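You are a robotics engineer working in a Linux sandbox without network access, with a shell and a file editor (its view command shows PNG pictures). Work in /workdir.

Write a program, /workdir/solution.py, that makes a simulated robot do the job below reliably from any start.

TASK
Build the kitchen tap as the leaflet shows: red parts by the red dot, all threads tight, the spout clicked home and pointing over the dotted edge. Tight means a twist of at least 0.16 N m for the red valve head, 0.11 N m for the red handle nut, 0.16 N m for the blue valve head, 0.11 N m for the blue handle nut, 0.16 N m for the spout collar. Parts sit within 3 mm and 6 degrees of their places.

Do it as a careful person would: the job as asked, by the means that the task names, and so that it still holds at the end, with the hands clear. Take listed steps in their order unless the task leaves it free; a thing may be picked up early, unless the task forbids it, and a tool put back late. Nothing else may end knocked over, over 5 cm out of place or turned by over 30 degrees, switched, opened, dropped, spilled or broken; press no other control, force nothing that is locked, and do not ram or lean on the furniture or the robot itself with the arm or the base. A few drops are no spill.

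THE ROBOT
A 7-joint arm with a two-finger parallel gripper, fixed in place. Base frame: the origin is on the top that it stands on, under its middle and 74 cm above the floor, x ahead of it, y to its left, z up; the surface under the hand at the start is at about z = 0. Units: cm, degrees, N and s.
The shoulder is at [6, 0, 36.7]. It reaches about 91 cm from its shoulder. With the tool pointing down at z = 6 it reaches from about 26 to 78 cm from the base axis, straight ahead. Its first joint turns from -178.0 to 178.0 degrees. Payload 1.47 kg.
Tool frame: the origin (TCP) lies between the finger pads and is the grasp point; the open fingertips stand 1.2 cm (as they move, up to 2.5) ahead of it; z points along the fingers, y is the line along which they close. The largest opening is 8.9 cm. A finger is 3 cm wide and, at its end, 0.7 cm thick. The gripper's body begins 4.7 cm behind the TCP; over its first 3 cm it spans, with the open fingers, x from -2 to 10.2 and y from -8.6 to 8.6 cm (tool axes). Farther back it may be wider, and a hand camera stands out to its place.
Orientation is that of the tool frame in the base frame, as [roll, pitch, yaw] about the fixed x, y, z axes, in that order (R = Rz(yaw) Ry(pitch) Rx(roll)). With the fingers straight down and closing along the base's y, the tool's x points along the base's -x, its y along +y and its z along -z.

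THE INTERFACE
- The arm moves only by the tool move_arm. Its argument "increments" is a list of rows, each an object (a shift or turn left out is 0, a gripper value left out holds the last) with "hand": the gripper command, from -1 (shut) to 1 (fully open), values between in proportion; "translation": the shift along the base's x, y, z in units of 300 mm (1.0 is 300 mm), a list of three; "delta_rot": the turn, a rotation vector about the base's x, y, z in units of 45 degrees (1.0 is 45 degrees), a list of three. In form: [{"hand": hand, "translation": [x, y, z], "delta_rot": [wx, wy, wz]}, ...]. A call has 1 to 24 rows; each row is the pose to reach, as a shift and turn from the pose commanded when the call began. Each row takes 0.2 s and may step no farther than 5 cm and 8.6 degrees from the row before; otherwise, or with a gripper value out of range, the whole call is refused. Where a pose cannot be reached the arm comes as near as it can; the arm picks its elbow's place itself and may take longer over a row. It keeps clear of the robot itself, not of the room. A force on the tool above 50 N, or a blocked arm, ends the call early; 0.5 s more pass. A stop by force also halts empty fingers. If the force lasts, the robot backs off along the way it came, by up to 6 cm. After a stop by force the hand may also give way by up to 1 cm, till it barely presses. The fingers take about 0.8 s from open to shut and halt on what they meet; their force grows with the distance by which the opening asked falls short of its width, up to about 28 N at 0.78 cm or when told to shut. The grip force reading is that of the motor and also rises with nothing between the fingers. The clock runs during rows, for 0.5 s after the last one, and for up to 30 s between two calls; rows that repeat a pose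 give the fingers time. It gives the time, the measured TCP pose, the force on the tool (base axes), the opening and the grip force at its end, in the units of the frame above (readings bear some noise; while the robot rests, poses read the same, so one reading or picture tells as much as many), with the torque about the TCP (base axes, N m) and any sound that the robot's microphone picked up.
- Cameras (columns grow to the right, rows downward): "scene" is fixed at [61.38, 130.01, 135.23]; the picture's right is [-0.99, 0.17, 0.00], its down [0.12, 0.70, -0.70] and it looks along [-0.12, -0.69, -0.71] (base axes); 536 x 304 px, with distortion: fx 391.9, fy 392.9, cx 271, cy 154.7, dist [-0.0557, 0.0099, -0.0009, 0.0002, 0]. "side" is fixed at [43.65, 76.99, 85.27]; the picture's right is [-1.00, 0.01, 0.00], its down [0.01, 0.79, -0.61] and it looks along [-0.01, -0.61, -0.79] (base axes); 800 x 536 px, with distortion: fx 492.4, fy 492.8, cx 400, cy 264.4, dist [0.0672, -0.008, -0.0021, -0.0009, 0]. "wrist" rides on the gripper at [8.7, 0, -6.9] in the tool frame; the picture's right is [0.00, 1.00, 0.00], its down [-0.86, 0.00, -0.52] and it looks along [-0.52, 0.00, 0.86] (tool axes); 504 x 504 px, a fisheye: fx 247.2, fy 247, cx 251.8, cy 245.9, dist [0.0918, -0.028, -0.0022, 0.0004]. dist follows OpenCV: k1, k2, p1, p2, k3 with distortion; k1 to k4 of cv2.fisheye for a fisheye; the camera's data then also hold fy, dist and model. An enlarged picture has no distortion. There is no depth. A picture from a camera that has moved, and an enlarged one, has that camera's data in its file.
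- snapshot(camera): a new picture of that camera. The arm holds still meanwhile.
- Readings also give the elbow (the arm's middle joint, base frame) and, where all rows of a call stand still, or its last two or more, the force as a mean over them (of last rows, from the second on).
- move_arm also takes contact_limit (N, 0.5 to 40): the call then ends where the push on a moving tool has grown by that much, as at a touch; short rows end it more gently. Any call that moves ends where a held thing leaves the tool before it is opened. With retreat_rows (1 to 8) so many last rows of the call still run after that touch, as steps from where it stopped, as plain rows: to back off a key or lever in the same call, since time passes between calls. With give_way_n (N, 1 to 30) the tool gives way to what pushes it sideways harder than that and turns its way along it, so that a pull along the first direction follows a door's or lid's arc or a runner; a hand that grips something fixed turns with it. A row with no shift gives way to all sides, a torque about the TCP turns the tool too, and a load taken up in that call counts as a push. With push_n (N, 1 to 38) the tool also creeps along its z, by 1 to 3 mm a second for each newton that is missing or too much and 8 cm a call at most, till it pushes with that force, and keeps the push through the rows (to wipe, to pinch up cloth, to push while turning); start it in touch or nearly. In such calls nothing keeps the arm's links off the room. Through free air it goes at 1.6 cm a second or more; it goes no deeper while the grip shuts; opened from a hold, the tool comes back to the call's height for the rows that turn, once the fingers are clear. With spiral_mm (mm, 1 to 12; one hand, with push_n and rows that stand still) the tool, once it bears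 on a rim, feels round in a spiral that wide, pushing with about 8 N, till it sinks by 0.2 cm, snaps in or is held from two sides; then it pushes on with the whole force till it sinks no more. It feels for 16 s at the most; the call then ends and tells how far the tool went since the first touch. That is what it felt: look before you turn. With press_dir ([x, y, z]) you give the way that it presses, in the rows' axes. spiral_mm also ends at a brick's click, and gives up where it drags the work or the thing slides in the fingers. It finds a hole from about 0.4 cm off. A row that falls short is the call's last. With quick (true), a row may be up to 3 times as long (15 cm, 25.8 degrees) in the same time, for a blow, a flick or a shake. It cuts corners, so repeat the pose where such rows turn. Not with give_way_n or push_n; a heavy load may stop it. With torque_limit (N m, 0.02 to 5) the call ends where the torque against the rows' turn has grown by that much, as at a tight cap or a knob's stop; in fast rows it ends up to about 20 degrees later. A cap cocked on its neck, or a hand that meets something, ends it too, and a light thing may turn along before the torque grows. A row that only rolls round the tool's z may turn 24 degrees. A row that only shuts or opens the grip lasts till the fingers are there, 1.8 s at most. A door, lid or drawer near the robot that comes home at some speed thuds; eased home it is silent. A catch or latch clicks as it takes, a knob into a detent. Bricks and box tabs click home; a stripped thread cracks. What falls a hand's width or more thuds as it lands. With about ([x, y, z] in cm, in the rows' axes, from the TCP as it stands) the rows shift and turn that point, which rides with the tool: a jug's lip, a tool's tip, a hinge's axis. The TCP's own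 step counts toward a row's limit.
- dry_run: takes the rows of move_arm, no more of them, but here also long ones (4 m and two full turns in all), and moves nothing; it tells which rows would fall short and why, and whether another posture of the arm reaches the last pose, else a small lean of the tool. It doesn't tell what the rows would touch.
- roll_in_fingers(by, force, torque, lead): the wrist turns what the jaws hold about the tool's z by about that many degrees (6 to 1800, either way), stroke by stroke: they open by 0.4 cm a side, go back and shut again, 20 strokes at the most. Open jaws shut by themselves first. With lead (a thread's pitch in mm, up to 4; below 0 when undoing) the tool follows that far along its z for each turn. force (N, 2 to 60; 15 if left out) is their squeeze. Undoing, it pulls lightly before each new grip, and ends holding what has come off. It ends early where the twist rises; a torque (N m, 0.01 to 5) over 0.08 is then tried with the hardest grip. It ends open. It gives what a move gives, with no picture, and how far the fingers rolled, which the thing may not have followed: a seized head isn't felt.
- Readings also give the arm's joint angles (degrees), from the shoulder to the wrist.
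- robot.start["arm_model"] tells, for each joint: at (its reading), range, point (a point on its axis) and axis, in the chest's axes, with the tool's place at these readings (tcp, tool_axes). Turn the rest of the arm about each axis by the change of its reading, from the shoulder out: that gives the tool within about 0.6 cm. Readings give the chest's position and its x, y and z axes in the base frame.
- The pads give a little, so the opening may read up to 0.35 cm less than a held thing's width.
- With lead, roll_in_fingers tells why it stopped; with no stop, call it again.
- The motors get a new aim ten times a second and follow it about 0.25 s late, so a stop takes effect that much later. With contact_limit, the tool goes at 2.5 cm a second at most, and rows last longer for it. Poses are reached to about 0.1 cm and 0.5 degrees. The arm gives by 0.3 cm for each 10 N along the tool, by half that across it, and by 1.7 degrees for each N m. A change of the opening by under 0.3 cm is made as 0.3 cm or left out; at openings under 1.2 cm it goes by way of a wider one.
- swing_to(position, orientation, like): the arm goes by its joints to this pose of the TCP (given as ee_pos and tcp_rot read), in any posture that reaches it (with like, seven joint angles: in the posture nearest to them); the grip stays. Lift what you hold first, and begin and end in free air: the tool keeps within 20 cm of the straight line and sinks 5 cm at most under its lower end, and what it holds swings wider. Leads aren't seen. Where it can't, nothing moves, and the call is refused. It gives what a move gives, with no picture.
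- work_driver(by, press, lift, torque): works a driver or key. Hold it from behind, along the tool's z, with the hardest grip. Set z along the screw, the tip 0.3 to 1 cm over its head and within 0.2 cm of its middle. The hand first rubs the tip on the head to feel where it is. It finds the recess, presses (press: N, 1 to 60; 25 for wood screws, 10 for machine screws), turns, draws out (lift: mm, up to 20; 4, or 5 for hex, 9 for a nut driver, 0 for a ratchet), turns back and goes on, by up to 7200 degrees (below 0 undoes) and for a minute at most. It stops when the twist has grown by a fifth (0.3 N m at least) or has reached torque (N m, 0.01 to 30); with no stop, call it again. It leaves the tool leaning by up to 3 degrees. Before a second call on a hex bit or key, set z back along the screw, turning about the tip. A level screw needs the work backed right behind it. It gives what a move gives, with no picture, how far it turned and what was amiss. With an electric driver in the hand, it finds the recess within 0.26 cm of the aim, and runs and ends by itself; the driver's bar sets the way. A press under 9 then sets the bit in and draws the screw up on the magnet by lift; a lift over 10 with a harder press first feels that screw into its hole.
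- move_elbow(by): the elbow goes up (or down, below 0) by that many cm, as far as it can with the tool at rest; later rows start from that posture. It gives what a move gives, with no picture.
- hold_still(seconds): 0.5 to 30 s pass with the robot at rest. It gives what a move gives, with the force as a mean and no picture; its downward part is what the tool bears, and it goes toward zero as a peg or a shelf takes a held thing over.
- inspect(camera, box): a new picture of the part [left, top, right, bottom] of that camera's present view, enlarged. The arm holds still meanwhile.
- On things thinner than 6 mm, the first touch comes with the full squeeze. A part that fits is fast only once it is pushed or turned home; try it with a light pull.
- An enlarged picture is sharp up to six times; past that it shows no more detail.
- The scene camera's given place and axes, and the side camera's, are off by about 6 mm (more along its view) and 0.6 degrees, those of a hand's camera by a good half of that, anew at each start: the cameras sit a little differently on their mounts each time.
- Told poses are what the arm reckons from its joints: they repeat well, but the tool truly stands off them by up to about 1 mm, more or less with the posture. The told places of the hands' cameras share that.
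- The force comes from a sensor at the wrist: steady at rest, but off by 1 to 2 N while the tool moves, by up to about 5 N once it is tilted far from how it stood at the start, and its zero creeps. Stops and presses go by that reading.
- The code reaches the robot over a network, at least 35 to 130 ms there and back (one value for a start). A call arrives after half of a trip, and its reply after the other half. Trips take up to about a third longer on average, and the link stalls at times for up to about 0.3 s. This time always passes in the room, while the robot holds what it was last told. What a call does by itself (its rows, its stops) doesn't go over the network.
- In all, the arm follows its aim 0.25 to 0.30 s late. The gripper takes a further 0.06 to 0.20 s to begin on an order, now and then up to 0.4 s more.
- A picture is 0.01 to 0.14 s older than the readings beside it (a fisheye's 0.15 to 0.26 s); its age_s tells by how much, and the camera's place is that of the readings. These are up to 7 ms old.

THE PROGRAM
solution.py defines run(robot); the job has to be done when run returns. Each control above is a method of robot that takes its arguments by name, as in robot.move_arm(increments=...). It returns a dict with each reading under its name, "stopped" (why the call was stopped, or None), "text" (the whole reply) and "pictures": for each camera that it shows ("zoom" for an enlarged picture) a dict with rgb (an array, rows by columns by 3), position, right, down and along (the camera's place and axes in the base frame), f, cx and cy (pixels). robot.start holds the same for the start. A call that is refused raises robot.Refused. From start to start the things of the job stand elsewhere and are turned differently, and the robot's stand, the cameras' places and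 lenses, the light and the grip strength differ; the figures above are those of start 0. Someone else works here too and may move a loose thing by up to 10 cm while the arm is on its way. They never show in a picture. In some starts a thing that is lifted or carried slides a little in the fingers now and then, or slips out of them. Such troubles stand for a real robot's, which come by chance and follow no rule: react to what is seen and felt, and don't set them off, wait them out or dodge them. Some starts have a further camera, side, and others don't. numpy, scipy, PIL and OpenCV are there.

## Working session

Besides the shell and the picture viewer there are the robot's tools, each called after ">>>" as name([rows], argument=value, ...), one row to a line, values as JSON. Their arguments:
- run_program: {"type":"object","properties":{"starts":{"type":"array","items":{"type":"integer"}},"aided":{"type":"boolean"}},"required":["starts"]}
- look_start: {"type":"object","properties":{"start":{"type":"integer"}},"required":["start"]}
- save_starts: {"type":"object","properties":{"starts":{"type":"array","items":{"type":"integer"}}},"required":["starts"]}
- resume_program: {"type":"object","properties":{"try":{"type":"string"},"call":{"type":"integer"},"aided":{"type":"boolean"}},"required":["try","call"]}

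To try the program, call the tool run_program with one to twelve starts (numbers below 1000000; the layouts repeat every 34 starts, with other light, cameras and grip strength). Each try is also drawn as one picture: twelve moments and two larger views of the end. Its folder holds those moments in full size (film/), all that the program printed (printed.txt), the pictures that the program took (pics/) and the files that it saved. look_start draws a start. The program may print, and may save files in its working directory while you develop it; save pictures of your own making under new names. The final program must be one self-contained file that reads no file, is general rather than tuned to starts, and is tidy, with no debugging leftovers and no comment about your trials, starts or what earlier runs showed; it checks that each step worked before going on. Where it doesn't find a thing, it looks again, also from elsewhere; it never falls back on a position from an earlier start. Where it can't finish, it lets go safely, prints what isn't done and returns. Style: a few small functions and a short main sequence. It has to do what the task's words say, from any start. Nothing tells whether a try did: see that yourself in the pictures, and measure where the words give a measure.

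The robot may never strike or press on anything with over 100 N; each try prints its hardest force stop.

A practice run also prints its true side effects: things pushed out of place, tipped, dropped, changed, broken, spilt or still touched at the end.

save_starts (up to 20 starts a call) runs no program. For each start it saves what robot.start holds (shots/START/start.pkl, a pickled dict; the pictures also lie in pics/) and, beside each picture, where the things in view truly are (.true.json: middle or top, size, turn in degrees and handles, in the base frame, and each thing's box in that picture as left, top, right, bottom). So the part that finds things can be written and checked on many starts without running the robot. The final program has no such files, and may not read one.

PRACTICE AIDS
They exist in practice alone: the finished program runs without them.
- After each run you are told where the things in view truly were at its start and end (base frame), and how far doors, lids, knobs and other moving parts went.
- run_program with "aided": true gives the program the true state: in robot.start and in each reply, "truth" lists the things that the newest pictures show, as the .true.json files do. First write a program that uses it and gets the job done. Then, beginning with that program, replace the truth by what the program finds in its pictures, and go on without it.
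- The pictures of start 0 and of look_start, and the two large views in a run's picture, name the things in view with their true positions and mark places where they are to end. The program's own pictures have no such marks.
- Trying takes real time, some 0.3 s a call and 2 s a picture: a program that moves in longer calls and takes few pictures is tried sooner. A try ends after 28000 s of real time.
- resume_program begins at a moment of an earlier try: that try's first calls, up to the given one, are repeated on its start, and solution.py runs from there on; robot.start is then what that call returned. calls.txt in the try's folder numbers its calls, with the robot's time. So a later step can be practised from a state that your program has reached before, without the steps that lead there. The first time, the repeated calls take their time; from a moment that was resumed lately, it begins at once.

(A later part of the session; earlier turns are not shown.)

```bash
cd /workdir && echo '{}' > skip.json && echo "4500 30" > limit.txt && wc -l src/* && cat build.sh && cat src/p1* src/p2*
```

```text
   136 src/p1_geometry.py
   330 src/p2_shapes.py
   196 src/p3_vision.py
   418 src/p4_finding.py
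   343 src/p5_arm.py
   201 src/p6_looking.py
   220 src/p7_planning.py
   453 src/p8_handling.py
  2297 total
#!/bin/sh
# build.sh: development build; build.sh final: without the debug lines
cd /workdir && cat src/p*.py > tap.py
if [ "$1" = final ]; then grep -v '#D$' tap.py > solution.py; else cp tap.py solution.py; fi
"""Builds the kitchen tap of the leaflet.

Lengths are in cm and angles in degrees. A pose is a 4 x 4 matrix in the base frame; a part's own
frame lies in its middle, with z along its axis, upward as it sits on the tap.
"""
import collections
import dataclasses
import functools
import itertools

import cv2
import numpy as np
from scipy.spatial.transform import Rotation
import sys; sys.path.insert(0, '/workdir'); from dbg import say, extra, keep, keep_views, state  #D

X, Y, Z = np.eye(3)
FLAT = X + Y
inverse = np.linalg.inv


class Trouble(Exception):
    """A step did not go as it should."""


class Lost(Trouble):
    """A step that there is no point in trying again."""


# ---------------------------------------------------------------- geometry

def norm(v):
    return np.sqrt(np.einsum("...i,...i", v, v))


def unit(v):
    return v / (norm(v)[..., None] + 1e-12)


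def wrap(angle, period=360):
    return (angle + period / 2) % period - period / 2


def heading(v):
    return np.degrees(np.arctan2(v[..., 1], v[..., 0]))


def angle_between(a, b):
    return np.degrees(np.arccos(np.clip((unit(a) * unit(b)).sum(-1), -1, 1)))


def shift(v):
    pose = np.tile(np.eye(4), np.shape(v)[:-1] + (1, 1))
    pose[..., :3, 3] = v
    return pose


def turn(axis, angle=1.0):
    vector = np.asarray(angle, float)[..., None] * axis
    pose = np.tile(np.eye(4), vector.shape[:-1] + (1, 1))
    matrices = Rotation.from_rotvec(vector.reshape(-1, 3), degrees=True).as_matrix()
    pose[..., :3, :3] = matrices.reshape(vector.shape[:-1] + (3, 3))
    return pose


def turn_between(start, end):
    """The rotation vector, in base axes, that leads from one pose to the other."""
    change = end[..., :3, :3] @ np.swapaxes(start[..., :3, :3], -1, -2)
    return Rotation.from_matrix(change).as_rotvec(degrees=True)


def place_of(pose):
    return pose[..., :3, 3]


def axis_of(pose):
    return pose[..., :3, 2]


def tilt_of(pose):
    return angle_between(axis_of(pose), Z)


def carry(pose, points):
    """Points given in the pose's frame, in the outer frame."""
    return points @ np.swapaxes(pose[..., :3, :3], -1, -2) + pose[..., None, :3, 3]


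def local(pose, points):
    return (points - pose[:3, 3]) @ pose[:3, :3]


def turned(pose, vector):
    """The pose, turned in place by a rotation vector in base axes."""
    return shift(place_of(pose)) @ turn(vector) @ shift(-place_of(pose)) @ pose


def aligned(pose, axis):
    """The pose, turned the shortest way till its z lies along the axis."""
    hinge = unit(np.cross(axis_of(pose), axis) + 1e-9 * X)
    return turned(pose, hinge * angle_between(axis_of(pose), axis))


def grid(*ranges):
    return np.stack(np.meshgrid(*ranges, indexing="ij"), -1).reshape(-1, len(ranges))


def disc(radius, step):
    line = np.arange(-round(radius / step), round(radius / step) + 1) * step
    points = grid(line, line, [0.0])
    return points[norm(points) <= radius + step / 2]


def box(pose, half, corner=0.0):
    """An obstacle; with corners rounded by its half width it is a cylinder."""
    return pose, np.array(half, float), corner


def cylinder(pose, radius, low, high):
    return box(pose @ shift(Z * (low + high) / 2), (radius, radius, (high - low) / 2), radius)


def distances(obstacles, points, within=3.0):
    """How far the points lie from the nearest obstacle; beyond the given range it may be infinite."""
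    least = np.full(points.shape[:-1], np.inf)
    for pose, half, corner in obstacles:
        near = norm(points - place_of(pose)) < norm(half) + within
        beyond = abs(local(pose, points[near])) - half
        aside = np.maximum(norm(np.maximum(beyond[:, :2] + corner, 0)) - corner, 0)
        least[near] = np.minimum(least[near], np.hypot(aside, np.maximum(beyond[:, 2], 0)))
    return least


def gaps(obstacles, poses, balls):
    """How far each ball (x, y, z, radius), riding on each pose, stays off the table and the obstacles."""
    points = carry(poses, balls[:, :3])
    return np.minimum(points[..., 2], distances(obstacles, points, balls[:, 3] + 3)) - balls[:, 3]


# ---------------------------------------------------------------- what the things look like

BRASS, RED, BLUE, PLAIN = range(4)
CELL = 0.02
RAY_STEPS = np.geomspace(0.08, 6, 24)[:, None]


class Shape:
    """Sharp edges, round walls whose outline depends on the view, and coloured spots."""

    def __init__(self, spacing=0.1, round_about_z=False):
        self.spacing, self.round_about_z = spacing, round_about_z
        self.edges, self.walls, self.spots = np.zeros((0, 7)), np.zeros((0, 10)), np.zeros((0, 7))
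        self.solid, self.centres = None, np.zeros((1, 3))

    def add_line(self, corners, weight=1.0):
        for a, b in zip(np.array(corners[:-1], float), np.array(corners[1:], float)):
            count = int(norm(b - a) / self.spacing) + 1
            points = a + np.outer((np.arange(count) + 0.5) / count, b - a)
            rest = np.tile([*unit(b - a), weight * norm(b - a) / count], (count, 1))
            self.edges = np.vstack([self.edges, np.hstack([points, rest])])

    def add_rim(self, pose, radius, weight=1.0):
        count = max(12, int(2 * np.pi * radius / self.spacing))
        ring = turn(Z, np.arange(count) * 360 / count)
        weights = np.full((count, 1), weight * 2 * np.pi * radius / count)
        rows = [carry(pose, ring[:, :3, 0] * radius), ring[:, :3, 1] @ pose[:3, :3].T, weights]
        self.edges = np.vstack([self.edges, np.hstack(rows)])

    def add_wall(self, pose, profile, weight=1.0):
        """Profile rows are radius, height and, if the stretch from there on is fainter, its weight."""
        for a, b in zip(profile[:-1], profile[1:]):
            step = np.subtract(b[:2], a[:2])
            count = int(norm(step) / self.spacing) + 1
            share = weight * (a[2] if len(a) > 2 else 1) * norm(step) / count
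            for k in range(count if step[1] > 0 else 0):
                radius, height = a[:2] + step * (k + 0.5) / count
                centre = place_of(pose) + axis_of(pose) * height
                row = [*centre, *axis_of(pose), radius, *unit(step)[::-1] * [1, -1], share]
                self.walls = np.vstack([self.walls, row])

    def add_spots(self, pose, radius, slope, colour):
        """A ring of spots whose surface faces outward (slope 0), up (90) or down (-90)."""
        ring = turn(Z, np.arange(0, 360, 30))[:, :3, 0]
        normals = ring * np.cos(np.radians(slope)) + Z * np.sin(np.radians(slope))
        rows = [carry(pose, ring * radius), normals @ pose[:3, :3].T, np.full((12, 1), colour)]
        self.spots = np.vstack([self.spots, np.hstack(rows)])

    def set_solid(self, profile):
        """The turned body, one about each of the centres, that hides what lies behind it."""
        solid = np.zeros((1000, 200), np.uint8)
        cv2.fillPoly(solid, [np.int32([[p[0] / CELL, p[1] / CELL + 500] for p in profile])], 1)
        self.solid = cv2.erode(solid, np.ones((5, 5))) > 0

    def hidden(self, points, rays):
        if self.solid is None:
            return np.zeros(len(points), bool)
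        nearest = self.centres[norm(points[:, None] - self.centres).argmin(1)]
        along = (points - nearest)[:, None] + rays[:, None] * RAY_STEPS
        rows = np.clip(along[..., 2] / CELL + 500, 0, 999).astype(int)
        columns = np.clip(norm(along[..., :2]) / CELL, 0, 199).astype(int)
        return self.solid[rows, columns].any(1)

    def outline(self, eye):
        """The edges seen from the eye: their points, the directions across them, their weights."""
        centre, axis, (radius, outward, upward, share) = *np.split(self.walls[:, :6], 2, 1), self.walls[:, 6:].T
        height = ((eye - centre) * axis).sum(1)
        facing = eye - centre - axis * height[:, None]
        cosine = (radius - upward * height / outward) / (norm(facing) + 1e-9)
        rows = [self.edges]
        for side in (-1, 1):
            sine = side * np.sqrt(np.clip(1 - cosine ** 2, 0, 1))
            out = unit(facing) * cosine[:, None] + np.cross(axis, unit(facing)) * sine[:, None]
            points, normals = centre + out * radius[:, None], out * outward[:, None] + axis * upward[:, None]
            tangents = np.cross(normals, unit(eye - points))
            rising = abs((tangents * (axis * outward[:, None] - out * upward[:, None])).sum(1))
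            weights = share * np.where(self.round_about_z, rising, np.maximum(rising, 0.7))
            rows.append(np.column_stack([points, tangents, weights])[abs(cosine) < 1])
        points, tangents, weights = np.split(np.vstack(rows), [3, 6], 1)
        rays = unit(eye - points)
        across = np.cross(tangents, rays)
        seen = ~self.hidden(points, rays)
        return points[seen], unit(across)[seen], (weights[:, 0] * norm(across))[seen]

    def visible_spots(self, eye):
        rays = unit(eye - self.spots[:, :3])
        seen = ((rays * self.spots[:, 3:6]).sum(1) > 0.3) & ~self.hidden(self.spots[:, :3], rays)
        return self.spots[seen, :3], self.spots[seen, 6].astype(int)


def turned_shape(profile, rims, spots, wall=1.0):
    """A part made on a lathe. Heights count from its foot; rims are (radius, height, weight)."""
    shape = Shape(round_about_z=True)
    shape.foot = -max(p[1] for p in profile) / 2
    shape.profile = [(p[0], p[1] + shape.foot, *p[2:]) for p in profile]
    shape.add_wall(np.eye(4), shape.profile, wall)
    shape.set_solid(shape.profile)
    for radius, height, weight in rims:
        shape.add_rim(shift(Z * (height + shape.foot)), radius, weight)
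    for radius, height, slope, colour in spots:
        shape.add_spots(shift(Z * (height + shape.foot)), radius, slope, colour)
    return shape


def head_shape(colour):
    return turned_shape(
        [(0, 1), (1.24, 1), (1.24, 0), (1.6, 0), (1.6, 1), (1.45, 1, 0), (1.45, 2.7), (1.1, 2.7), (1.1, 3.4),
         (0.94, 3.6), (0.6, 3.6), (0.6, 4.1), (0.45, 4.1), (0.45, 5.7), (0.29, 5.7), (0.29, 6.52), (0.2, 6.6), (0, 6.6)],
        [(1.25, 0, 1), (1.59, 0.02, 1), (1.59, 0.99, 0.5), (1.1, 2.7, 0.7), (1.1, 3.4, 0.5), (0.94, 3.6, 0.5),
         (0.6, 3.6, 0.7), (0.59, 4.06, 0.5), (0.44, 5.66, 0.7), (0.21, 6.6, 1)],
        [(1.6, 0.5, 0, BRASS), (1.45, 1.8, 0, BRASS), (1.3, 2.7, 90, BRASS), (0.45, 4.9, 0, BRASS),
         (1.42, 0, -90, BRASS), (1.1, 3.0, 0, colour), (1.1, 3.2, 0, colour), (0.8, 3.6, 90, colour)])


def nut_shape(colour):
    return turned_shape(
        [(0, 1), (0.3, 1), (0.3, 0), (1.12, 0, 0.5), (1.12, 1), (1.04, 1.05), (1.04, 1.3), (0.8, 1.46),
         (0.4, 1.57), (0, 1.6)],
        [(0.32, 0, 1), (1.12, 0, 0.7), (1.06, 1.05, 0.7), (1.04, 1.3, 1)],
        [(0.8, 1.46, 60, colour), (0.5, 1.55, 75, colour), (1.04, 1.2, 0, colour), (0.7, 0, -90, PLAIN)])


def handle_shape():
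    shape = turned_shape([(0.5, 0), (1.05, 0, 0.3), (1.05, 1.55), (1, 1.6), (0.5, 1.6)],
                         [(0.5, 1.6, 2), (1.04, 1.58, 1), (0.5, 0, 1), (1.02, 0.03, 0.3)], [(0.8, 1.6, 90, PLAIN)])
    shape.round_about_z = False
    ball = [(0.52 * np.sin(a), 2.3 - 0.52 * np.cos(a)) for a in np.linspace(0.7, 3.1, 14)]
    for spin in range(0, 360, 90):
        shape.add_wall(turn(Z, spin) @ shift(Z * 0.15) @ turn(Y, 90), [(0.33, 1.1)] + ball, 0.6)
    return shape


def spout_bend(angle):
    """The place on the spout's bow at this angle from the stem, with z along the tube."""
    return shift(X * 5) @ turn(Y, angle) @ shift(X * -5)


def on_axis(name, heights):
    """Places at these heights on a part's axis, which for the spout goes on round its bow."""
    own = heights + SHAPES[name].foot
    bent = np.maximum(own, 0) * (name == "spout")
    return spout_bend(np.degrees(bent / 5)) @ shift(np.outer(own - bent, Z))


LOWER_SEAL = -12.9


def spout_shape(lowest, bow=True):
    """The spout's frame lies where its stem begins to bend, with x towards the outlet."""
    shape = Shape(0.25, not bow)
    shape.foot = -13.5
    shape.add_wall(np.eye(4), [(0.85, lowest), (0.85, 0)])
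    for height in LOWER_SEAL + np.array([-0.13, 0.13, 0.47, 0.73]) if lowest < LOWER_SEAL else ():
        shape.add_rim(shift(Z * height), 0.85, 0.5)
    if not bow:
        return shape
    for angle in np.arange(3.75, 180, 7.5):
        shape.add_wall(spout_bend(angle), [(0.85, -0.33), (0.85, 0.33)])
    shape.add_wall(shift(X * 10), [(1.03, -2.4), (1.03, -0.6)])
    for height in (-2.4, -0.6):
        shape.add_rim(shift([10, 0, height]), 1.03, 0.4)
    return shape


SPOUT_MARKS = np.array([(0, 0, -3), (0, 0, -12), (5, 0, 5), (10, 0, -1)])
SOCKET_PITCH, DECK, SHOULDER, MOUTH = 9.0, 4.5, 7.1, 8.2
BOARD = np.array([13, 12, 1.2])
LEAFLET_LEAN = turn(X, 29)
DOT = np.array([9.1, 5.08, DECK])


def rectangle(half_x, half_y, corner=0.0):
    """A rectangle without its rounded corners."""
    shape = Shape(0.3)
    for side in (-1, 1):
        shape.add_line([(corner - half_x, side * half_y, 0), (half_x - corner, side * half_y, 0)])
        shape.add_line([(side * half_x, corner - half_y, 0), (side * half_x, half_y - corner, 0)])
    return shape


def leaflet_shape():
    shape = Shape(0.5)
    shape.add_line(carry(LEAFLET_LEAN, np.array([(-21, 0, 30), (-21, 0, 0), (21, 0, 0), (21, 0, 30)])))
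    return shape


def tap_shape(with_sockets):
    """The body, with x from the blue to the red socket and y towards the dots; z counts from the table."""
    shape = Shape() if with_sockets else rectangle(13.5, 6, 0.8)
    shape.edges[:, :3] += [0, 1.14, DECK - 0.12]
    shape.centres = np.outer([-1, 0, 1], X * SOCKET_PITCH)
    profile = [(0, DECK), (1.5, DECK), (1.5, 7), (1.4, SHOULDER), (1.18, SHOULDER), (1.18, 8.1), (1.1, MOUTH),
               (0.935, MOUTH), (0.935, 5), (0, 5)]
    shape.set_solid(profile)
    for centre in shape.centres if with_sockets else ():
        shape.add_wall(shift(centre), profile[1:3])
        for radius, height, weight in [(0.935, MOUTH, 2), (1.5, 7, 0.5), (1.5, DECK, 0.7)]:
            shape.add_rim(shift(centre + Z * height), radius, weight)
    for side, colour in ((-1, BLUE), (1, RED)):
        shape.add_rim(shift(DOT * [side, 1, 1]), 0.75, 1 if with_sockets else 3)
    return shape


SHAPES = {
    "rosette": turned_shape(
        [(1.56, 0), (2.8, 0), (2.8, 0.83), (2.5, 1), (2, 1.1), (1.56, 1.11)],
        [(1.56, 1.11, 1.5), (2.8, 0.83, 1), (1.56, 0, 1), (2.8, 0, 0.3)], [(2.1, 1.1, 90, PLAIN)], 0.4),
    "plunger": turned_shape(
        [(0, 0), (0.86, 0), (0.86, 0.86), (0.3, 0.86), (0.3, 3.68), (0.2, 3.8), (0, 3.8)],
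        [(0.86, 0.04, 0.6), (0.86, 0.48, 0.5), (0.86, 0.86, 1), (0.3, 3.68, 1), (0.2, 3.8, 0.5)],
        [(0.6, 0.86, 90, BRASS), (0.3, 2, 0, BRASS), (0.3, 3, 0, BRASS)]),
    "gasket": turned_shape(
        [(1.23, 0), (1.5, 0), (1.5, 0.3), (1.23, 0.3)],
        [(1.23, 0.27, 1), (1.23, 0.03, 1), (1.5, 0.03, 1), (1.5, 0.27, 1)], [(1.37, 0.3, 90, RED)]),
    "red head": head_shape(RED),
    "blue head": head_shape(BLUE),
    "collar": turned_shape(
        [(1.24, 0), (1.8, 0), (1.8, 1.14), (1.34, 1.88), (1, 1.88), (0.93, 1), (1.24, 1)],
        [(1, 1.88, 1.5), (1.34, 1.88, 1.5), (1.8, 1.14, 0.7), (1.8, 0, 0.5), (1.24, 0, 1), (0.95, 1, 0.5)],
        [(1.17, 1.88, 90, PLAIN), (1.8, 0.6, 0, PLAIN), (1.5, 0, -90, PLAIN)], 0.4),
    "shroud": turned_shape(
        [(1.85, 0), (2.14, 0), (2.04, 3), (1.98, 3.9), (1.87, 4.45), (1.7, 4.9), (1.34, 5.5), (0.7, 5.5), (0.7, 5),
         (1.2, 5), (1.7, 3)],
        [(1.34, 5.5, 1.5), (0.7, 5.5, 1.5), (2.14, 0, 0.5), (1.9, 0, 1)],
        [(1, 5.5, 90, PLAIN), (2.1, 2, 0, PLAIN)], 0.5),
    "handle": handle_shape(),
    "red nut": nut_shape(RED),
    "blue nut": nut_shape(BLUE),
    "spout": spout_shape(-9.7),
    "stem": spout_shape(-9.7, bow=False),
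    "bare spout": spout_shape(-13.5),
    "board": rectangle(*BOARD[:2], 1.5),
    "leaflet": leaflet_shape(),
    "deck": tap_shape(False),
    "sockets": tap_shape(True),
}



# ---------------------------------------------------------------- how the parts go together

@dataclasses.dataclass
class Kind:
    """Heights on the tap are those of the part's foot, counted from the table."""
    bulk: list  # cylinders round the part: radius, from and to which height
    tilts: tuple  # at which tilts it may come to rest
    width: float  # between the fingers
    grips: list  # height on the part, and depth between the fingers
    entry: float  # where it first meets the tap
    caught: float  # from where on it may be let go
    seat: float  # where it ends
    probe: tuple  # the opening at which the fingertips land on it, and at which height on it
    twist: float = 0  # N m to which it is screwed down
    lead: float = 0  # mm by which its thread sinks in a turn
    pinch: float = 0  # the opening asked to hold it
    clearance: float = 1.2  # from how far over its entry it is lowered


HEAD = Kind([(1.6, 0, 2.7), (1.1, 2.7, 3.6), (0.55, 3.6, 6.6)], (0, 92, 106), 3.2, [(1.85, 0.7)],
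            9.7, 8.4, 7.4, (0, 6.6), 0.22, 2)
NUT = Kind([(1.13, 0, 1.6)], (0, 38, 90, 180), 2.26, [(0.7, 0.45)], 14, 13.9, 13.1, (0, 1.6), 0.15, 1)
KINDS = {
    "rosette": Kind([(2.8, 0, 1.1)], (0, 12, 22, 180), 5.6, [(0.65, 0.55)], MOUTH, 6.7, 4.7, (4, 1.1)),
    "plunger": Kind([(0.86, 0, 0.86), (0.3, 0.86, 3.8)], (0, 95), 0.6, [(3.4, 0.7)], MOUTH, 7, 5.9, (0, 3.8)),
    "gasket": Kind([(1.5, 0, 0.3)], (0, 20), 3, [(0.25, 0.4)], MOUTH, 7.52, 7.15, (2.7, 0.3), pinch=2.6),
    "collar": Kind([(1.8, 0, 1.88)], (0, 25, 90, 180), 3.6, [(0.7, 0.5)], MOUTH, 8.4, 7.4, (0, 1.88), 0.22, 2),
    "blue head": HEAD,
    "red head": HEAD,
    "shroud": Kind([(2.14, 0, 5.5)], (0, 20, 92, 180), 4.2, [(2.8, 0.8)], 14, 7.6, 5.85, (1.5, 5.5)),
    "handle": Kind([(2.8, 0.4, 1.6)], (0, 180), 4.4, [(0.95, 0.7)], 14, 12.6, 11.5, (1.3, 1.6)),
    "blue nut": NUT,
    "red nut": NUT,
    "spout": Kind([(0.85, 0, 13.5)], (0,), 1.7, [(height, 0.8) for height in (11.5, 10, 16, 19, 23)],
                  9.3, 8.5, 5.85, (0, 19.3), clearance=3),
}
SPOUT_IN_BLOCK = dataclasses.replace(KINDS["spout"], entry=4.7, caught=3.5, seat=1.2)
BLUE_SIDE, MIDDLE, RED_SIDE = -1, 0, 1
SIDES = {BLUE_SIDE: "by the blue dot", MIDDLE: "in the middle", RED_SIDE: "by the red dot"}
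LEAFLET = [
    ("rosette", BLUE_SIDE), ("rosette", MIDDLE), ("rosette", RED_SIDE),
    ("plunger", BLUE_SIDE), ("plunger", RED_SIDE),
    ("gasket", BLUE_SIDE), ("gasket", MIDDLE), ("gasket", RED_SIDE),
    ("collar", MIDDLE), ("blue head", BLUE_SIDE), ("red head", RED_SIDE),
    ("shroud", BLUE_SIDE), ("shroud", RED_SIDE),
    ("handle", BLUE_SIDE), ("handle", RED_SIDE),
    ("blue nut", BLUE_SIDE), ("red nut", RED_SIDE),
    ("spout", MIDDLE),
]


@dataclasses.dataclass(eq=False)
class Thing:
    name: str
    pose: np.ndarray
    score: float = 1.0
    failures: int = 0

    @property
    def kind(self):
        return KINDS[self.name]

    @property
    def stands(self):
        return tilt_of(self.pose) < (15 if self.name == "spout" else 6)

    def obstacles(self):
        if self.name == "handle":
            return [box(self.pose @ turn(Z, 45), (2.15, 2.15, 0.8), 0.5)]
        foot = self.pose @ shift(Z * SHAPES[self.name].foot)
        bends = np.arange(15, 200, 30) if self.name == "spout" else ()
        return ([cylinder(foot, *piece) for piece in self.kind.bulk]
                + [cylinder(self.pose @ spout_bend(angle), 0.9, -1.4, 1.4) for angle in bends])

    def balls(self):
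        """Balls along the axes of its obstacles."""
        return np.array([[*carry(pose, Z[None] * height)[0], half[0]] for pose, half, _ in self.obstacles()
                         for height in np.linspace(-1, 1, int(half[2]) + 2) * max(half[2] - half[0], 0)])

    def hull(self):
        """Small balls all over its obstacles."""
        ring = turn(Z, np.arange(0, 360, 45))[:, :3, 0]
        points = np.vstack([carry(pose, ring * half[0] + Z * height) for pose, half, _ in self.obstacles()
                            for height in np.linspace(-1, 1, int(half[2] / 1.5) + 2) * half[2]])
        return np.column_stack([points, np.full(len(points), 0.2)])


def obstacles_of(things):
    return [obstacle for thing in things for obstacle in thing.obstacles()]
```

```bash
cd /workdir && cat src/p5*
```

```text
# ---------------------------------------------------------------- the arm and the room it needs

FOOT, SHOULDER_JOINT = X * 6, np.array([6, 0, 36.7])
UPPER_ARM, FOREARM = 29.8, 35.1
DOWN = turn(X, 180)
WIDEST = 8.9
HANDY, HIGH = 38, 38  # a reach at which the arm turns freely, and a height above everything on the table


def fingertip(opening):
    """How far the fingertips stand ahead of the TCP."""
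    return np.sqrt(5.5 ** 2 - ((opening - 1.9) / 2) ** 2) - 2.98


def hand_balls(opening):
    """Balls that fill the fingers, the hand and the wrist, with a margin that grows towards the wrist."""
    pad, tip = opening / 2, fingertip(opening)
    half = np.vstack([
        grid(np.linspace(-1.5, 1.5, 7), [pad + 0.05], [tip], [0.01]), grid([-1.5, 0, 1.5], [pad + 0.7], [tip], [0.01]),
        grid([-0.85, 0.85], [pad + 0.65], [tip - 0.8], [0.65]),
        grid([-0.8, 0.8], [pad + 0.95], [tip - 1.8, tip - 3], [1]),
        grid([-0.5, 0.5], [pad + 1.7], [tip - 4.4], [1.5]),
        grid([0], [pad + 2.4], [-3.9], [1.9]), grid([0], [pad / 2 + 4.4], [-6.5], [2.4]),
        grid([-0.3, 2], [1.2, 3.7], [-6.7], [2.1]), grid([0.8], [2.5], [-9, -12], [3.6]),
        grid([-4.9], [1.2], [-9.5, -11.7], [2.5]), grid([6], [0.5], [-7.8, -10.5], [2]),
        grid([9.3], [0.5], [-7.8], [2.2]), grid([0], [0], [-16, -21], [6]), grid([0], [0], [-30], [10])])
    return np.vstack([half, (half * [1, -1, 1, 1])[half[:, 1] > 0]])


def polar(pose):
    """Reach, bearing and height from the arm's foot, the tool's lean (two figures) and its twist."""
    out = place_of(pose) - FOOT
    own = turn(Z, -heading(out)) @ pose @ DOWN
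    lean = unit(np.cross(Z, axis_of(own))) * tilt_of(own)[..., None]
    twist = heading((turn(-lean) @ own)[..., :3, 0])
    return np.stack([norm(out[..., :2]), heading(out), out[..., 2], lean[..., 0], lean[..., 1], twist], -1)


def from_polar(rows):
    reach, bearing, height, _, _, twist = rows.T
    out = shift(np.outer(reach, X) + np.outer(height, Z))
    return shift(FOOT) @ turn(Z, bearing) @ out @ turn(rows[:, 3:] * [1, 1, 0]) @ turn(Z, twist) @ DOWN


def high_pose(reach, bearing, twist):
    return from_polar(np.array([[reach, bearing, HIGH, 0, 0, twist]]))[0]


def usual_posture(reach, bearing, twist):
    """The joint angles at about that high pose, with the elbow up and the wrist straight."""
    shoulder, bend = 2 * (reach - 47.5), 71 + ((reach - 43) / 5.7) ** 2
    return np.array([bearing, shoulder, 0, 180 - shoulder - bend, 0, bend, -twist])


def effort(poses):
    """How awkward each pose is for the arm; infinite where it is surely out of reach."""
    axis = axis_of(poses)
    back = place_of(poses) - 24.7 * axis - SHOULDER_JOINT
    wrist = back - 7.6 * unit(np.cross(axis, np.cross(back * FLAT, Z) * -1))
    near, span = norm(back[..., :2]), norm(wrist)
    folded = np.degrees(np.arccos(np.clip((UPPER_ARM ** 2 + span ** 2 - FOREARM ** 2) / (2 * UPPER_ARM * span), -1, 1)))
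    elbow = FOOT + unit(back * FLAT) * UPPER_ARM * np.sin(np.radians(angle_between(wrist, Z) - folded))[..., None]
    _, _, _, aside, inward, twist = np.moveaxis(polar(poses), -1, 0)
    cost = (np.maximum(23 - near, 0) / 2.5) ** 2 + (np.maximum(span - 61, 0) / 2) ** 2
    cost += (twist / 130) ** 4 + (twist / 200) ** 2 + (aside / 45) ** 2 + (inward / 55) ** 2
    in_reach = (near > 17) & (span > 13.8) & (span < 65.5) & (abs(twist) < 165) & (np.hypot(aside, inward) < 66)
    return np.where(in_reach & (norm(elbow - POLE) > 12), cost, np.inf)


def wrist_gaps(obstacles, poses):
    """How far the wrist, which juts out on the arm's side of the hand, stays off things away from the arm's foot."""
    untwisted = polar(poses) * [1, 1, 1, 1, 1, 0]
    balls = np.array([(-7.6, 0, -24.7, 6), (-5.8, 4.9, -24.7, 6), (-5.8, -4.9, -24.7, 6), (-7.6, 0, -33, 6)])
    return np.where(untwisted[:, 0] > 33, gaps(obstacles, from_polar(untwisted), balls).min(1), np.inf)


def line(start, end, step=4.5):
    """Poses along the straight way, without the start."""
    way, spin = place_of(end) - place_of(start), turn_between(start, end)
    count = int(max(norm(way) / step, norm(spin) / min(8, 4 * step))) + 1
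    return np.array([shift(way * k / count) @ turned(start, spin * k / count) for k in range(1, count + 1)])


def arch(start, end, height, reach=None):
    """Poses along the way up to this height, round the arm's foot (at this reach, if one is given) and down."""
    corners = np.repeat([polar(start), polar(end)], 3, 0)
    corners[1:5, 2] = np.maximum(corners[1:5, 2], height)
    corners[2:4, 0] = reach or corners[2:4, 0]
    rows = []
    for a, b in zip(corners[:-1], corners[1:]):
        out, bearing, rise, *lean, twist = b - a
        length = norm(np.array([out, rise, np.radians(bearing) * max(a[0], b[0])]))
        angle = np.hypot(norm(np.array(lean)), abs(bearing + twist)) + 0.3 * min(abs(bearing), abs(twist))
        count = int(max(length / 4, angle / 6.5) + 0.99)
        rows += [a + (b - a) * k / count for k in range(1, count + 1)] + [b] * (count > 0)
    return from_polar(np.array(rows + [corners[-1]]))


def thinned(poses, count):
    """So many of the poses, without those that lie most nearly on the way between their neighbours."""
    marks = carry(poses, np.array([Z * 0, Z * -15, X * 10])).reshape(len(poses), -1)
    kept = np.arange(len(poses))
    while len(kept) > count:
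        steps = norm(np.diff(marks[kept], axis=0))
        kept = np.delete(kept, 1 + (steps[:-1] + steps[1:] - norm(marks[kept[2:]] - marks[kept[:-2]])).argmin())
    return poses[kept]


def backed(pose, distance):
    return pose @ shift(-Z * distance)


def free_way(start, end, obstacles, balls, reach=None):
    """The lowest way that keeps clear of the obstacles, and over things that may have been moved; else None."""
    ends = gaps(obstacles, np.array([start, end]), balls).min(0)
    margin, best = np.minimum(ends - 0.1, 1.5), (1.4, None)
    heights = range(HIGH if end[2, 3] > HIGH - 0.1 else 10, 50, 3)
    for height, before, after in sorted(itertools.product(heights, (0, 6, 12), (0, 6, 12)), key=sum):
        first, last = backed(start, before), backed(end, after)
        middle = arch(first, last, height, reach)
        way = np.concatenate([line(start, first)[:before], middle, line(last, end)[:after]])
        corners = np.concatenate([[start], way])
        between = shift(np.diff(place_of(corners), axis=0) / 2) @ corners[:-1]
        low = (carry(middle, balls[:, :3])[..., 2] - balls[:, 3]).min(1) < 8
        aside = [norm((place_of(middle) - place_of(pose))[:, :2]) > 3 for pose in (first, last)]
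        lack = (margin - gaps(obstacles, np.concatenate([way, between]), balls)).max() + (low & aside[0] & aside[1]).any()
        lack = max(lack, -wrist_gaps(obstacles, way).min()) + 0.7 * np.isinf(effort(middle)).any()
        if lack <= 0:
            return way
        best = min(best, (lack, way), key=lambda option: option[0])
    return best[1]


def free_ways(start, end, obstacles, balls):
    """The direct way, then one that turns at a handy reach."""
    for reach in (None, HANDY):
        way = free_way(start, end, obstacles, balls, reach)
        if way is not None:
            yield way


class Arm:
    """The robot's controls in terms of poses. What it holds is kept as a thing in the tool's frame."""

    def __init__(self, robot):
        self.robot, self.asked, self.mount, self.held = robot, WIDEST, np.eye(4), None
        self.note(robot.start)
        self.aim, self.first = self.pose, (self.pose, self.joints)
        self.lens = robot.start["pictures"]["wrist"]
        self.camera = inverse(self.pose) @ View(self.lens, 1, self.mount).pose

    def note(self, reply):
        self.reply, self.opening, self.force = reply, reply["opening"], np.array(reply["force"])
        self.pose = shift(reply["ee_pos"])
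        self.pose[:3, :3] = Rotation.from_euler("xyz", reply["tcp_rot"], degrees=True).as_matrix()
        self.joints = np.array(reply["joint angles"])

    def rows(self, poses):
        """The poses as increments; their turns go on past half a circle."""
        rows, before = [], np.zeros(3)
        for pose in poses:
            spin = turn_between(self.aim, pose)
            before = min(spin, spin - 360 * unit(spin), key=lambda option: norm(option - before))
            rows.append({"hand": float(np.clip(2 * self.asked / WIDEST - 1, -1, 1)), "delta_rot": (before / 45).tolist(),
                         "translation": ((place_of(pose) - place_of(self.aim)) / 30).tolist()})
        return rows

    def follow(self, poses, **limits):
        """Moves through the poses; tells whether the arm got through them."""
        for first in range(0, len(poses), 24):
            part = poses[first:first + 24]
            self.note(self.robot.move_arm(increments=self.rows(part), **limits))
            short = self.reply["stopped"] or "out of reach" in self.reply["text"]
            self.aim = self.pose if short else part[-1]
            if short:
                say('    short', self.reply['stopped'], extra(self.reply)) if not limits else 0  #D
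                return False
        return True

    def can_follow(self, way):
        """Whether a dry run gets along these poses."""
        try:
            reply = self.robot.dry_run(increments=self.rows(thinned(np.concatenate([[self.aim], way]), 25)[1:]))
        except self.robot.Refused:
            say('    dry refused')  #D
            return False
        say('    dry', self.reply['joint angles'], polar(way[-1]).round(), str(reply["would fall short"])[:150]) if "would fall short" in reply else 0  #D
        return "would fall short" not in reply

    def balls(self):
        return np.vstack([hand_balls(self.opening), *([self.held.hull()] if self.held else [])])

    def way_to(self, pose, obstacles):
        """A free way that a dry run bears out, or None."""
        return next(filter(self.can_follow, free_ways(self.aim, pose, obstacles, self.balls())), None)

    def go(self, pose, step=4.5, **limits):
        """Moves straight; a stop for a part that comes away from open fingers is no reason to stay."""
        arrived = self.follow(line(self.aim, pose, step), **limits)
        if not self.held and "left the tool" in (self.reply["stopped"] or ""):
            return self.follow(line(self.aim, pose, step), **limits)
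        return arrived

    def feel_to(self, pose):
        """Moves slowly; tells whether it got there without a touch."""
        return self.go(pose, 0.35, contact_limit=4)

    def travel(self, pose, obstacles, way=None):
        """Goes to the pose by the given or a free way; if there is none from here, by way of the usual posture."""
        way = self.way_to(pose, obstacles) if way is None else way
        if way is None:
            self.rise(*polar(pose)[[0, 1, 5]], obstacles)
            way = self.way_to(pose, obstacles)
        if way is None or not self.follow(way):
            self.settle()
            raise Trouble("the arm did not get there")
        if abs(self.joints[2]) > 25:
            self.note(self.robot.move_elbow(by=30))
        self.settle()

    def rise(self, reach, bearing, twist, obstacles):
        """Takes the hand above everything on the table, then by the joints to this place, in the usual posture.

        Where that way is not free, the arm first draws itself in and straightens its wrist there.
        """
        goal = usual_posture(np.clip(reach, 32, 60), np.clip(bearing, -140, 100), np.clip(twist, -90, 90))
        self.gain_height(obstacles)
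        if not self.swing([goal], obstacles):
            bearings = [self.joints[0], *(polar(self.aim)[1] + np.array([0, 40, -40, 80, -80]))]
            drawn_in = [usual_posture(near, np.clip(way, -140, 100), 0) for way in bearings for near in (HANDY, 32)]
            if not any(self.swing([np.hstack([posture[:4], self.joints[4:]]), posture], obstacles) for posture in drawn_in):
                raise Trouble("the arm did not get above the table")
            if self.swing([usual_posture(HANDY, goal[0], 0)], obstacles):
                self.swing([goal], obstacles)
        self.settle()

    def is_high(self):
        balls = self.balls()
        return (carry(self.aim, balls[:, :3])[:, 2] - balls[:, 3]).min() > 25 or self.aim[2, 3] > HIGH - 1

    def gain_height(self, obstacles):
        """Goes up by a free way or, failing that, step by step whichever way the arm can."""
        reach, bearing, _, _, _, twist = polar(self.aim)
        way = None if self.is_high() else self.way_to(high_pose(np.clip(reach, HANDY, 55), bearing, twist), obstacles)
        if way is not None:
            self.follow(way)
        for _ in range(10):
            if self.is_high():
                return
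            reach, bearing = polar(self.aim)[:2]
            out = turn(Z, bearing)[:3, 0] * np.clip((45 - reach) / 2, -5, 5)
            margin = np.minimum(gaps(obstacles, self.aim, self.balls()) - 0.1, 0.5)
            ways = [line(self.aim, shift(step) @ self.aim, 1.5)
                    for step in (out + Z * 5, Z * 5, -5 * axis_of(self.aim), out + Z, out * 2)]
            way = next((way for way in ways if (gaps(obstacles, way, self.balls()) > margin).all() and self.can_follow(way)), None)
            if way is None or not self.follow(way):
                return

    def pose_at(self, joints):
        """Where the tool is at these joint angles."""
        model, pose = self.robot.start["arm_model"], self.first[0]
        for point, axis, change in list(zip(model["point"], model["axis"], joints - self.first[1]))[::-1]:
            pivot = shift(np.add(point, self.robot.start["chest position"]))
            pose = pivot @ turn(np.array(axis), change) @ inverse(pivot) @ pose
        return pose

    def swing(self, postures, obstacles):
        """Goes evenly through these sets of joint angles if that way is free; tells whether it did."""
        legs = list(zip([self.joints, *postures], postures))
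        way = [self.pose_at(joints) for a, b in legs for joints in np.linspace(a, b, int(abs(b - a).max() / 3) + 2)]
        room = gaps(obstacles, np.array(way), self.balls())
        say('  swing from', self.joints, 'to', postures[-1], 'room', room.min(), room[0].min()) if self.is_wound() or room.min() < 3 or self.held else 0  #D
        return (room > np.minimum(room[0] - 0.3, 1)).all() and all(self.hop(*leg) for leg in legs)

    def hop(self, start, goal):
        """Goes from one set of joint angles to another in hops as short as need be; tells whether it got there."""
        longest = 70
        while longest > 4:
            left = abs(goal - start).max()
            joints = goal if left < longest else start + (goal - start) * longest / left
            pose = self.pose_at(joints)
            try:
                self.note(self.robot.swing_to(position=place_of(pose).tolist(), like=joints.tolist(),
                                              orientation=Rotation.from_matrix(pose[:3, :3]).as_euler("xyz", True).tolist()))
            except self.robot.Refused:
                say('    hop refused', longest, joints)  #D
                longest = min(longest, left) / 2
                continue
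            self.aim, start = self.pose, joints
            say('    hop stopped', self.reply['stopped']) if self.reply['stopped'] else 0  #D
            if self.reply["stopped"] or left < longest:
                return not self.reply["stopped"]
        return False

    def trim(self, pose):
        """Takes out what is left of the way to a pose that the arm was sent to."""
        for _ in range(2):
            if norm(place_of(pose - self.pose)) > 0.04 or norm(turn_between(self.pose, pose)) > 0.3:
                self.go(pose @ inverse(self.pose) @ self.aim)

    def is_wound(self):
        """Whether the elbow hangs aside, or the wrist has turned over."""
        _, _, elbow, _, wrist, bend, _ = self.joints
        return abs(elbow) > 25 or abs(wrist) > 70 or bend < 10

    def is_holding(self):
        return self.opening > 0.2 and self.reply["grasp_force"] > 3

    def settle(self):
        self.note(self.robot.hold_still(seconds=0.5))

    def set_opening(self, opening):
        if opening != self.asked:
            self.asked = opening
            self.follow([self.aim])

    def unwind(self):
        """Rolls the wrist back towards the middle of its range."""
        angle = -self.joints[6]
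        self.follow(self.aim @ turn(Z, np.linspace(0, angle, int(abs(angle) / 20) + 2)[1:]))

    def sees(self, poses, target, within):
        """Whether, from these poses, the target lies near the picture's middle and not below the fingers."""
        camera = poses @ self.camera
        seen = np.einsum("...i,...ij", target - place_of(camera), camera[..., :3, :3])
        off = angle_between(seen, Z)
        return (off < within) & (off * unit(seen[..., :2])[..., 1] < within / 3.5)

    def look(self, target, radius):
        """An enlarged picture of a ball round the target."""
        seen = local(self.pose @ self.camera, target)
        off = np.radians(angle_between(seen, Z))
        middle = unit(seen[:2]) * off * (1 + self.lens["dist"][0] * off ** 2 + self.lens["dist"][1] * off ** 4)
        middle = middle * self.lens["f"] + [self.lens["cx"], self.lens["cy"]]
        half = max(42, self.lens["f"] * np.arctan(radius / norm(seen)))
        size = np.array(self.lens["rgb"].shape[1::-1])
        middle = np.clip(middle, half, size - half)
        reply = self.robot.inspect(camera="wrist", box=[int(v) for v in (*(middle - half), *(middle + half))])
        balls = hand_balls(self.opening)
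        hand = np.column_stack([carry(self.pose, balls[:, :3]), balls[:, 3]])[balls[:, 2] > -7]
        return View(reply["pictures"]["zoom"], norm(seen), self.mount, hand)
```

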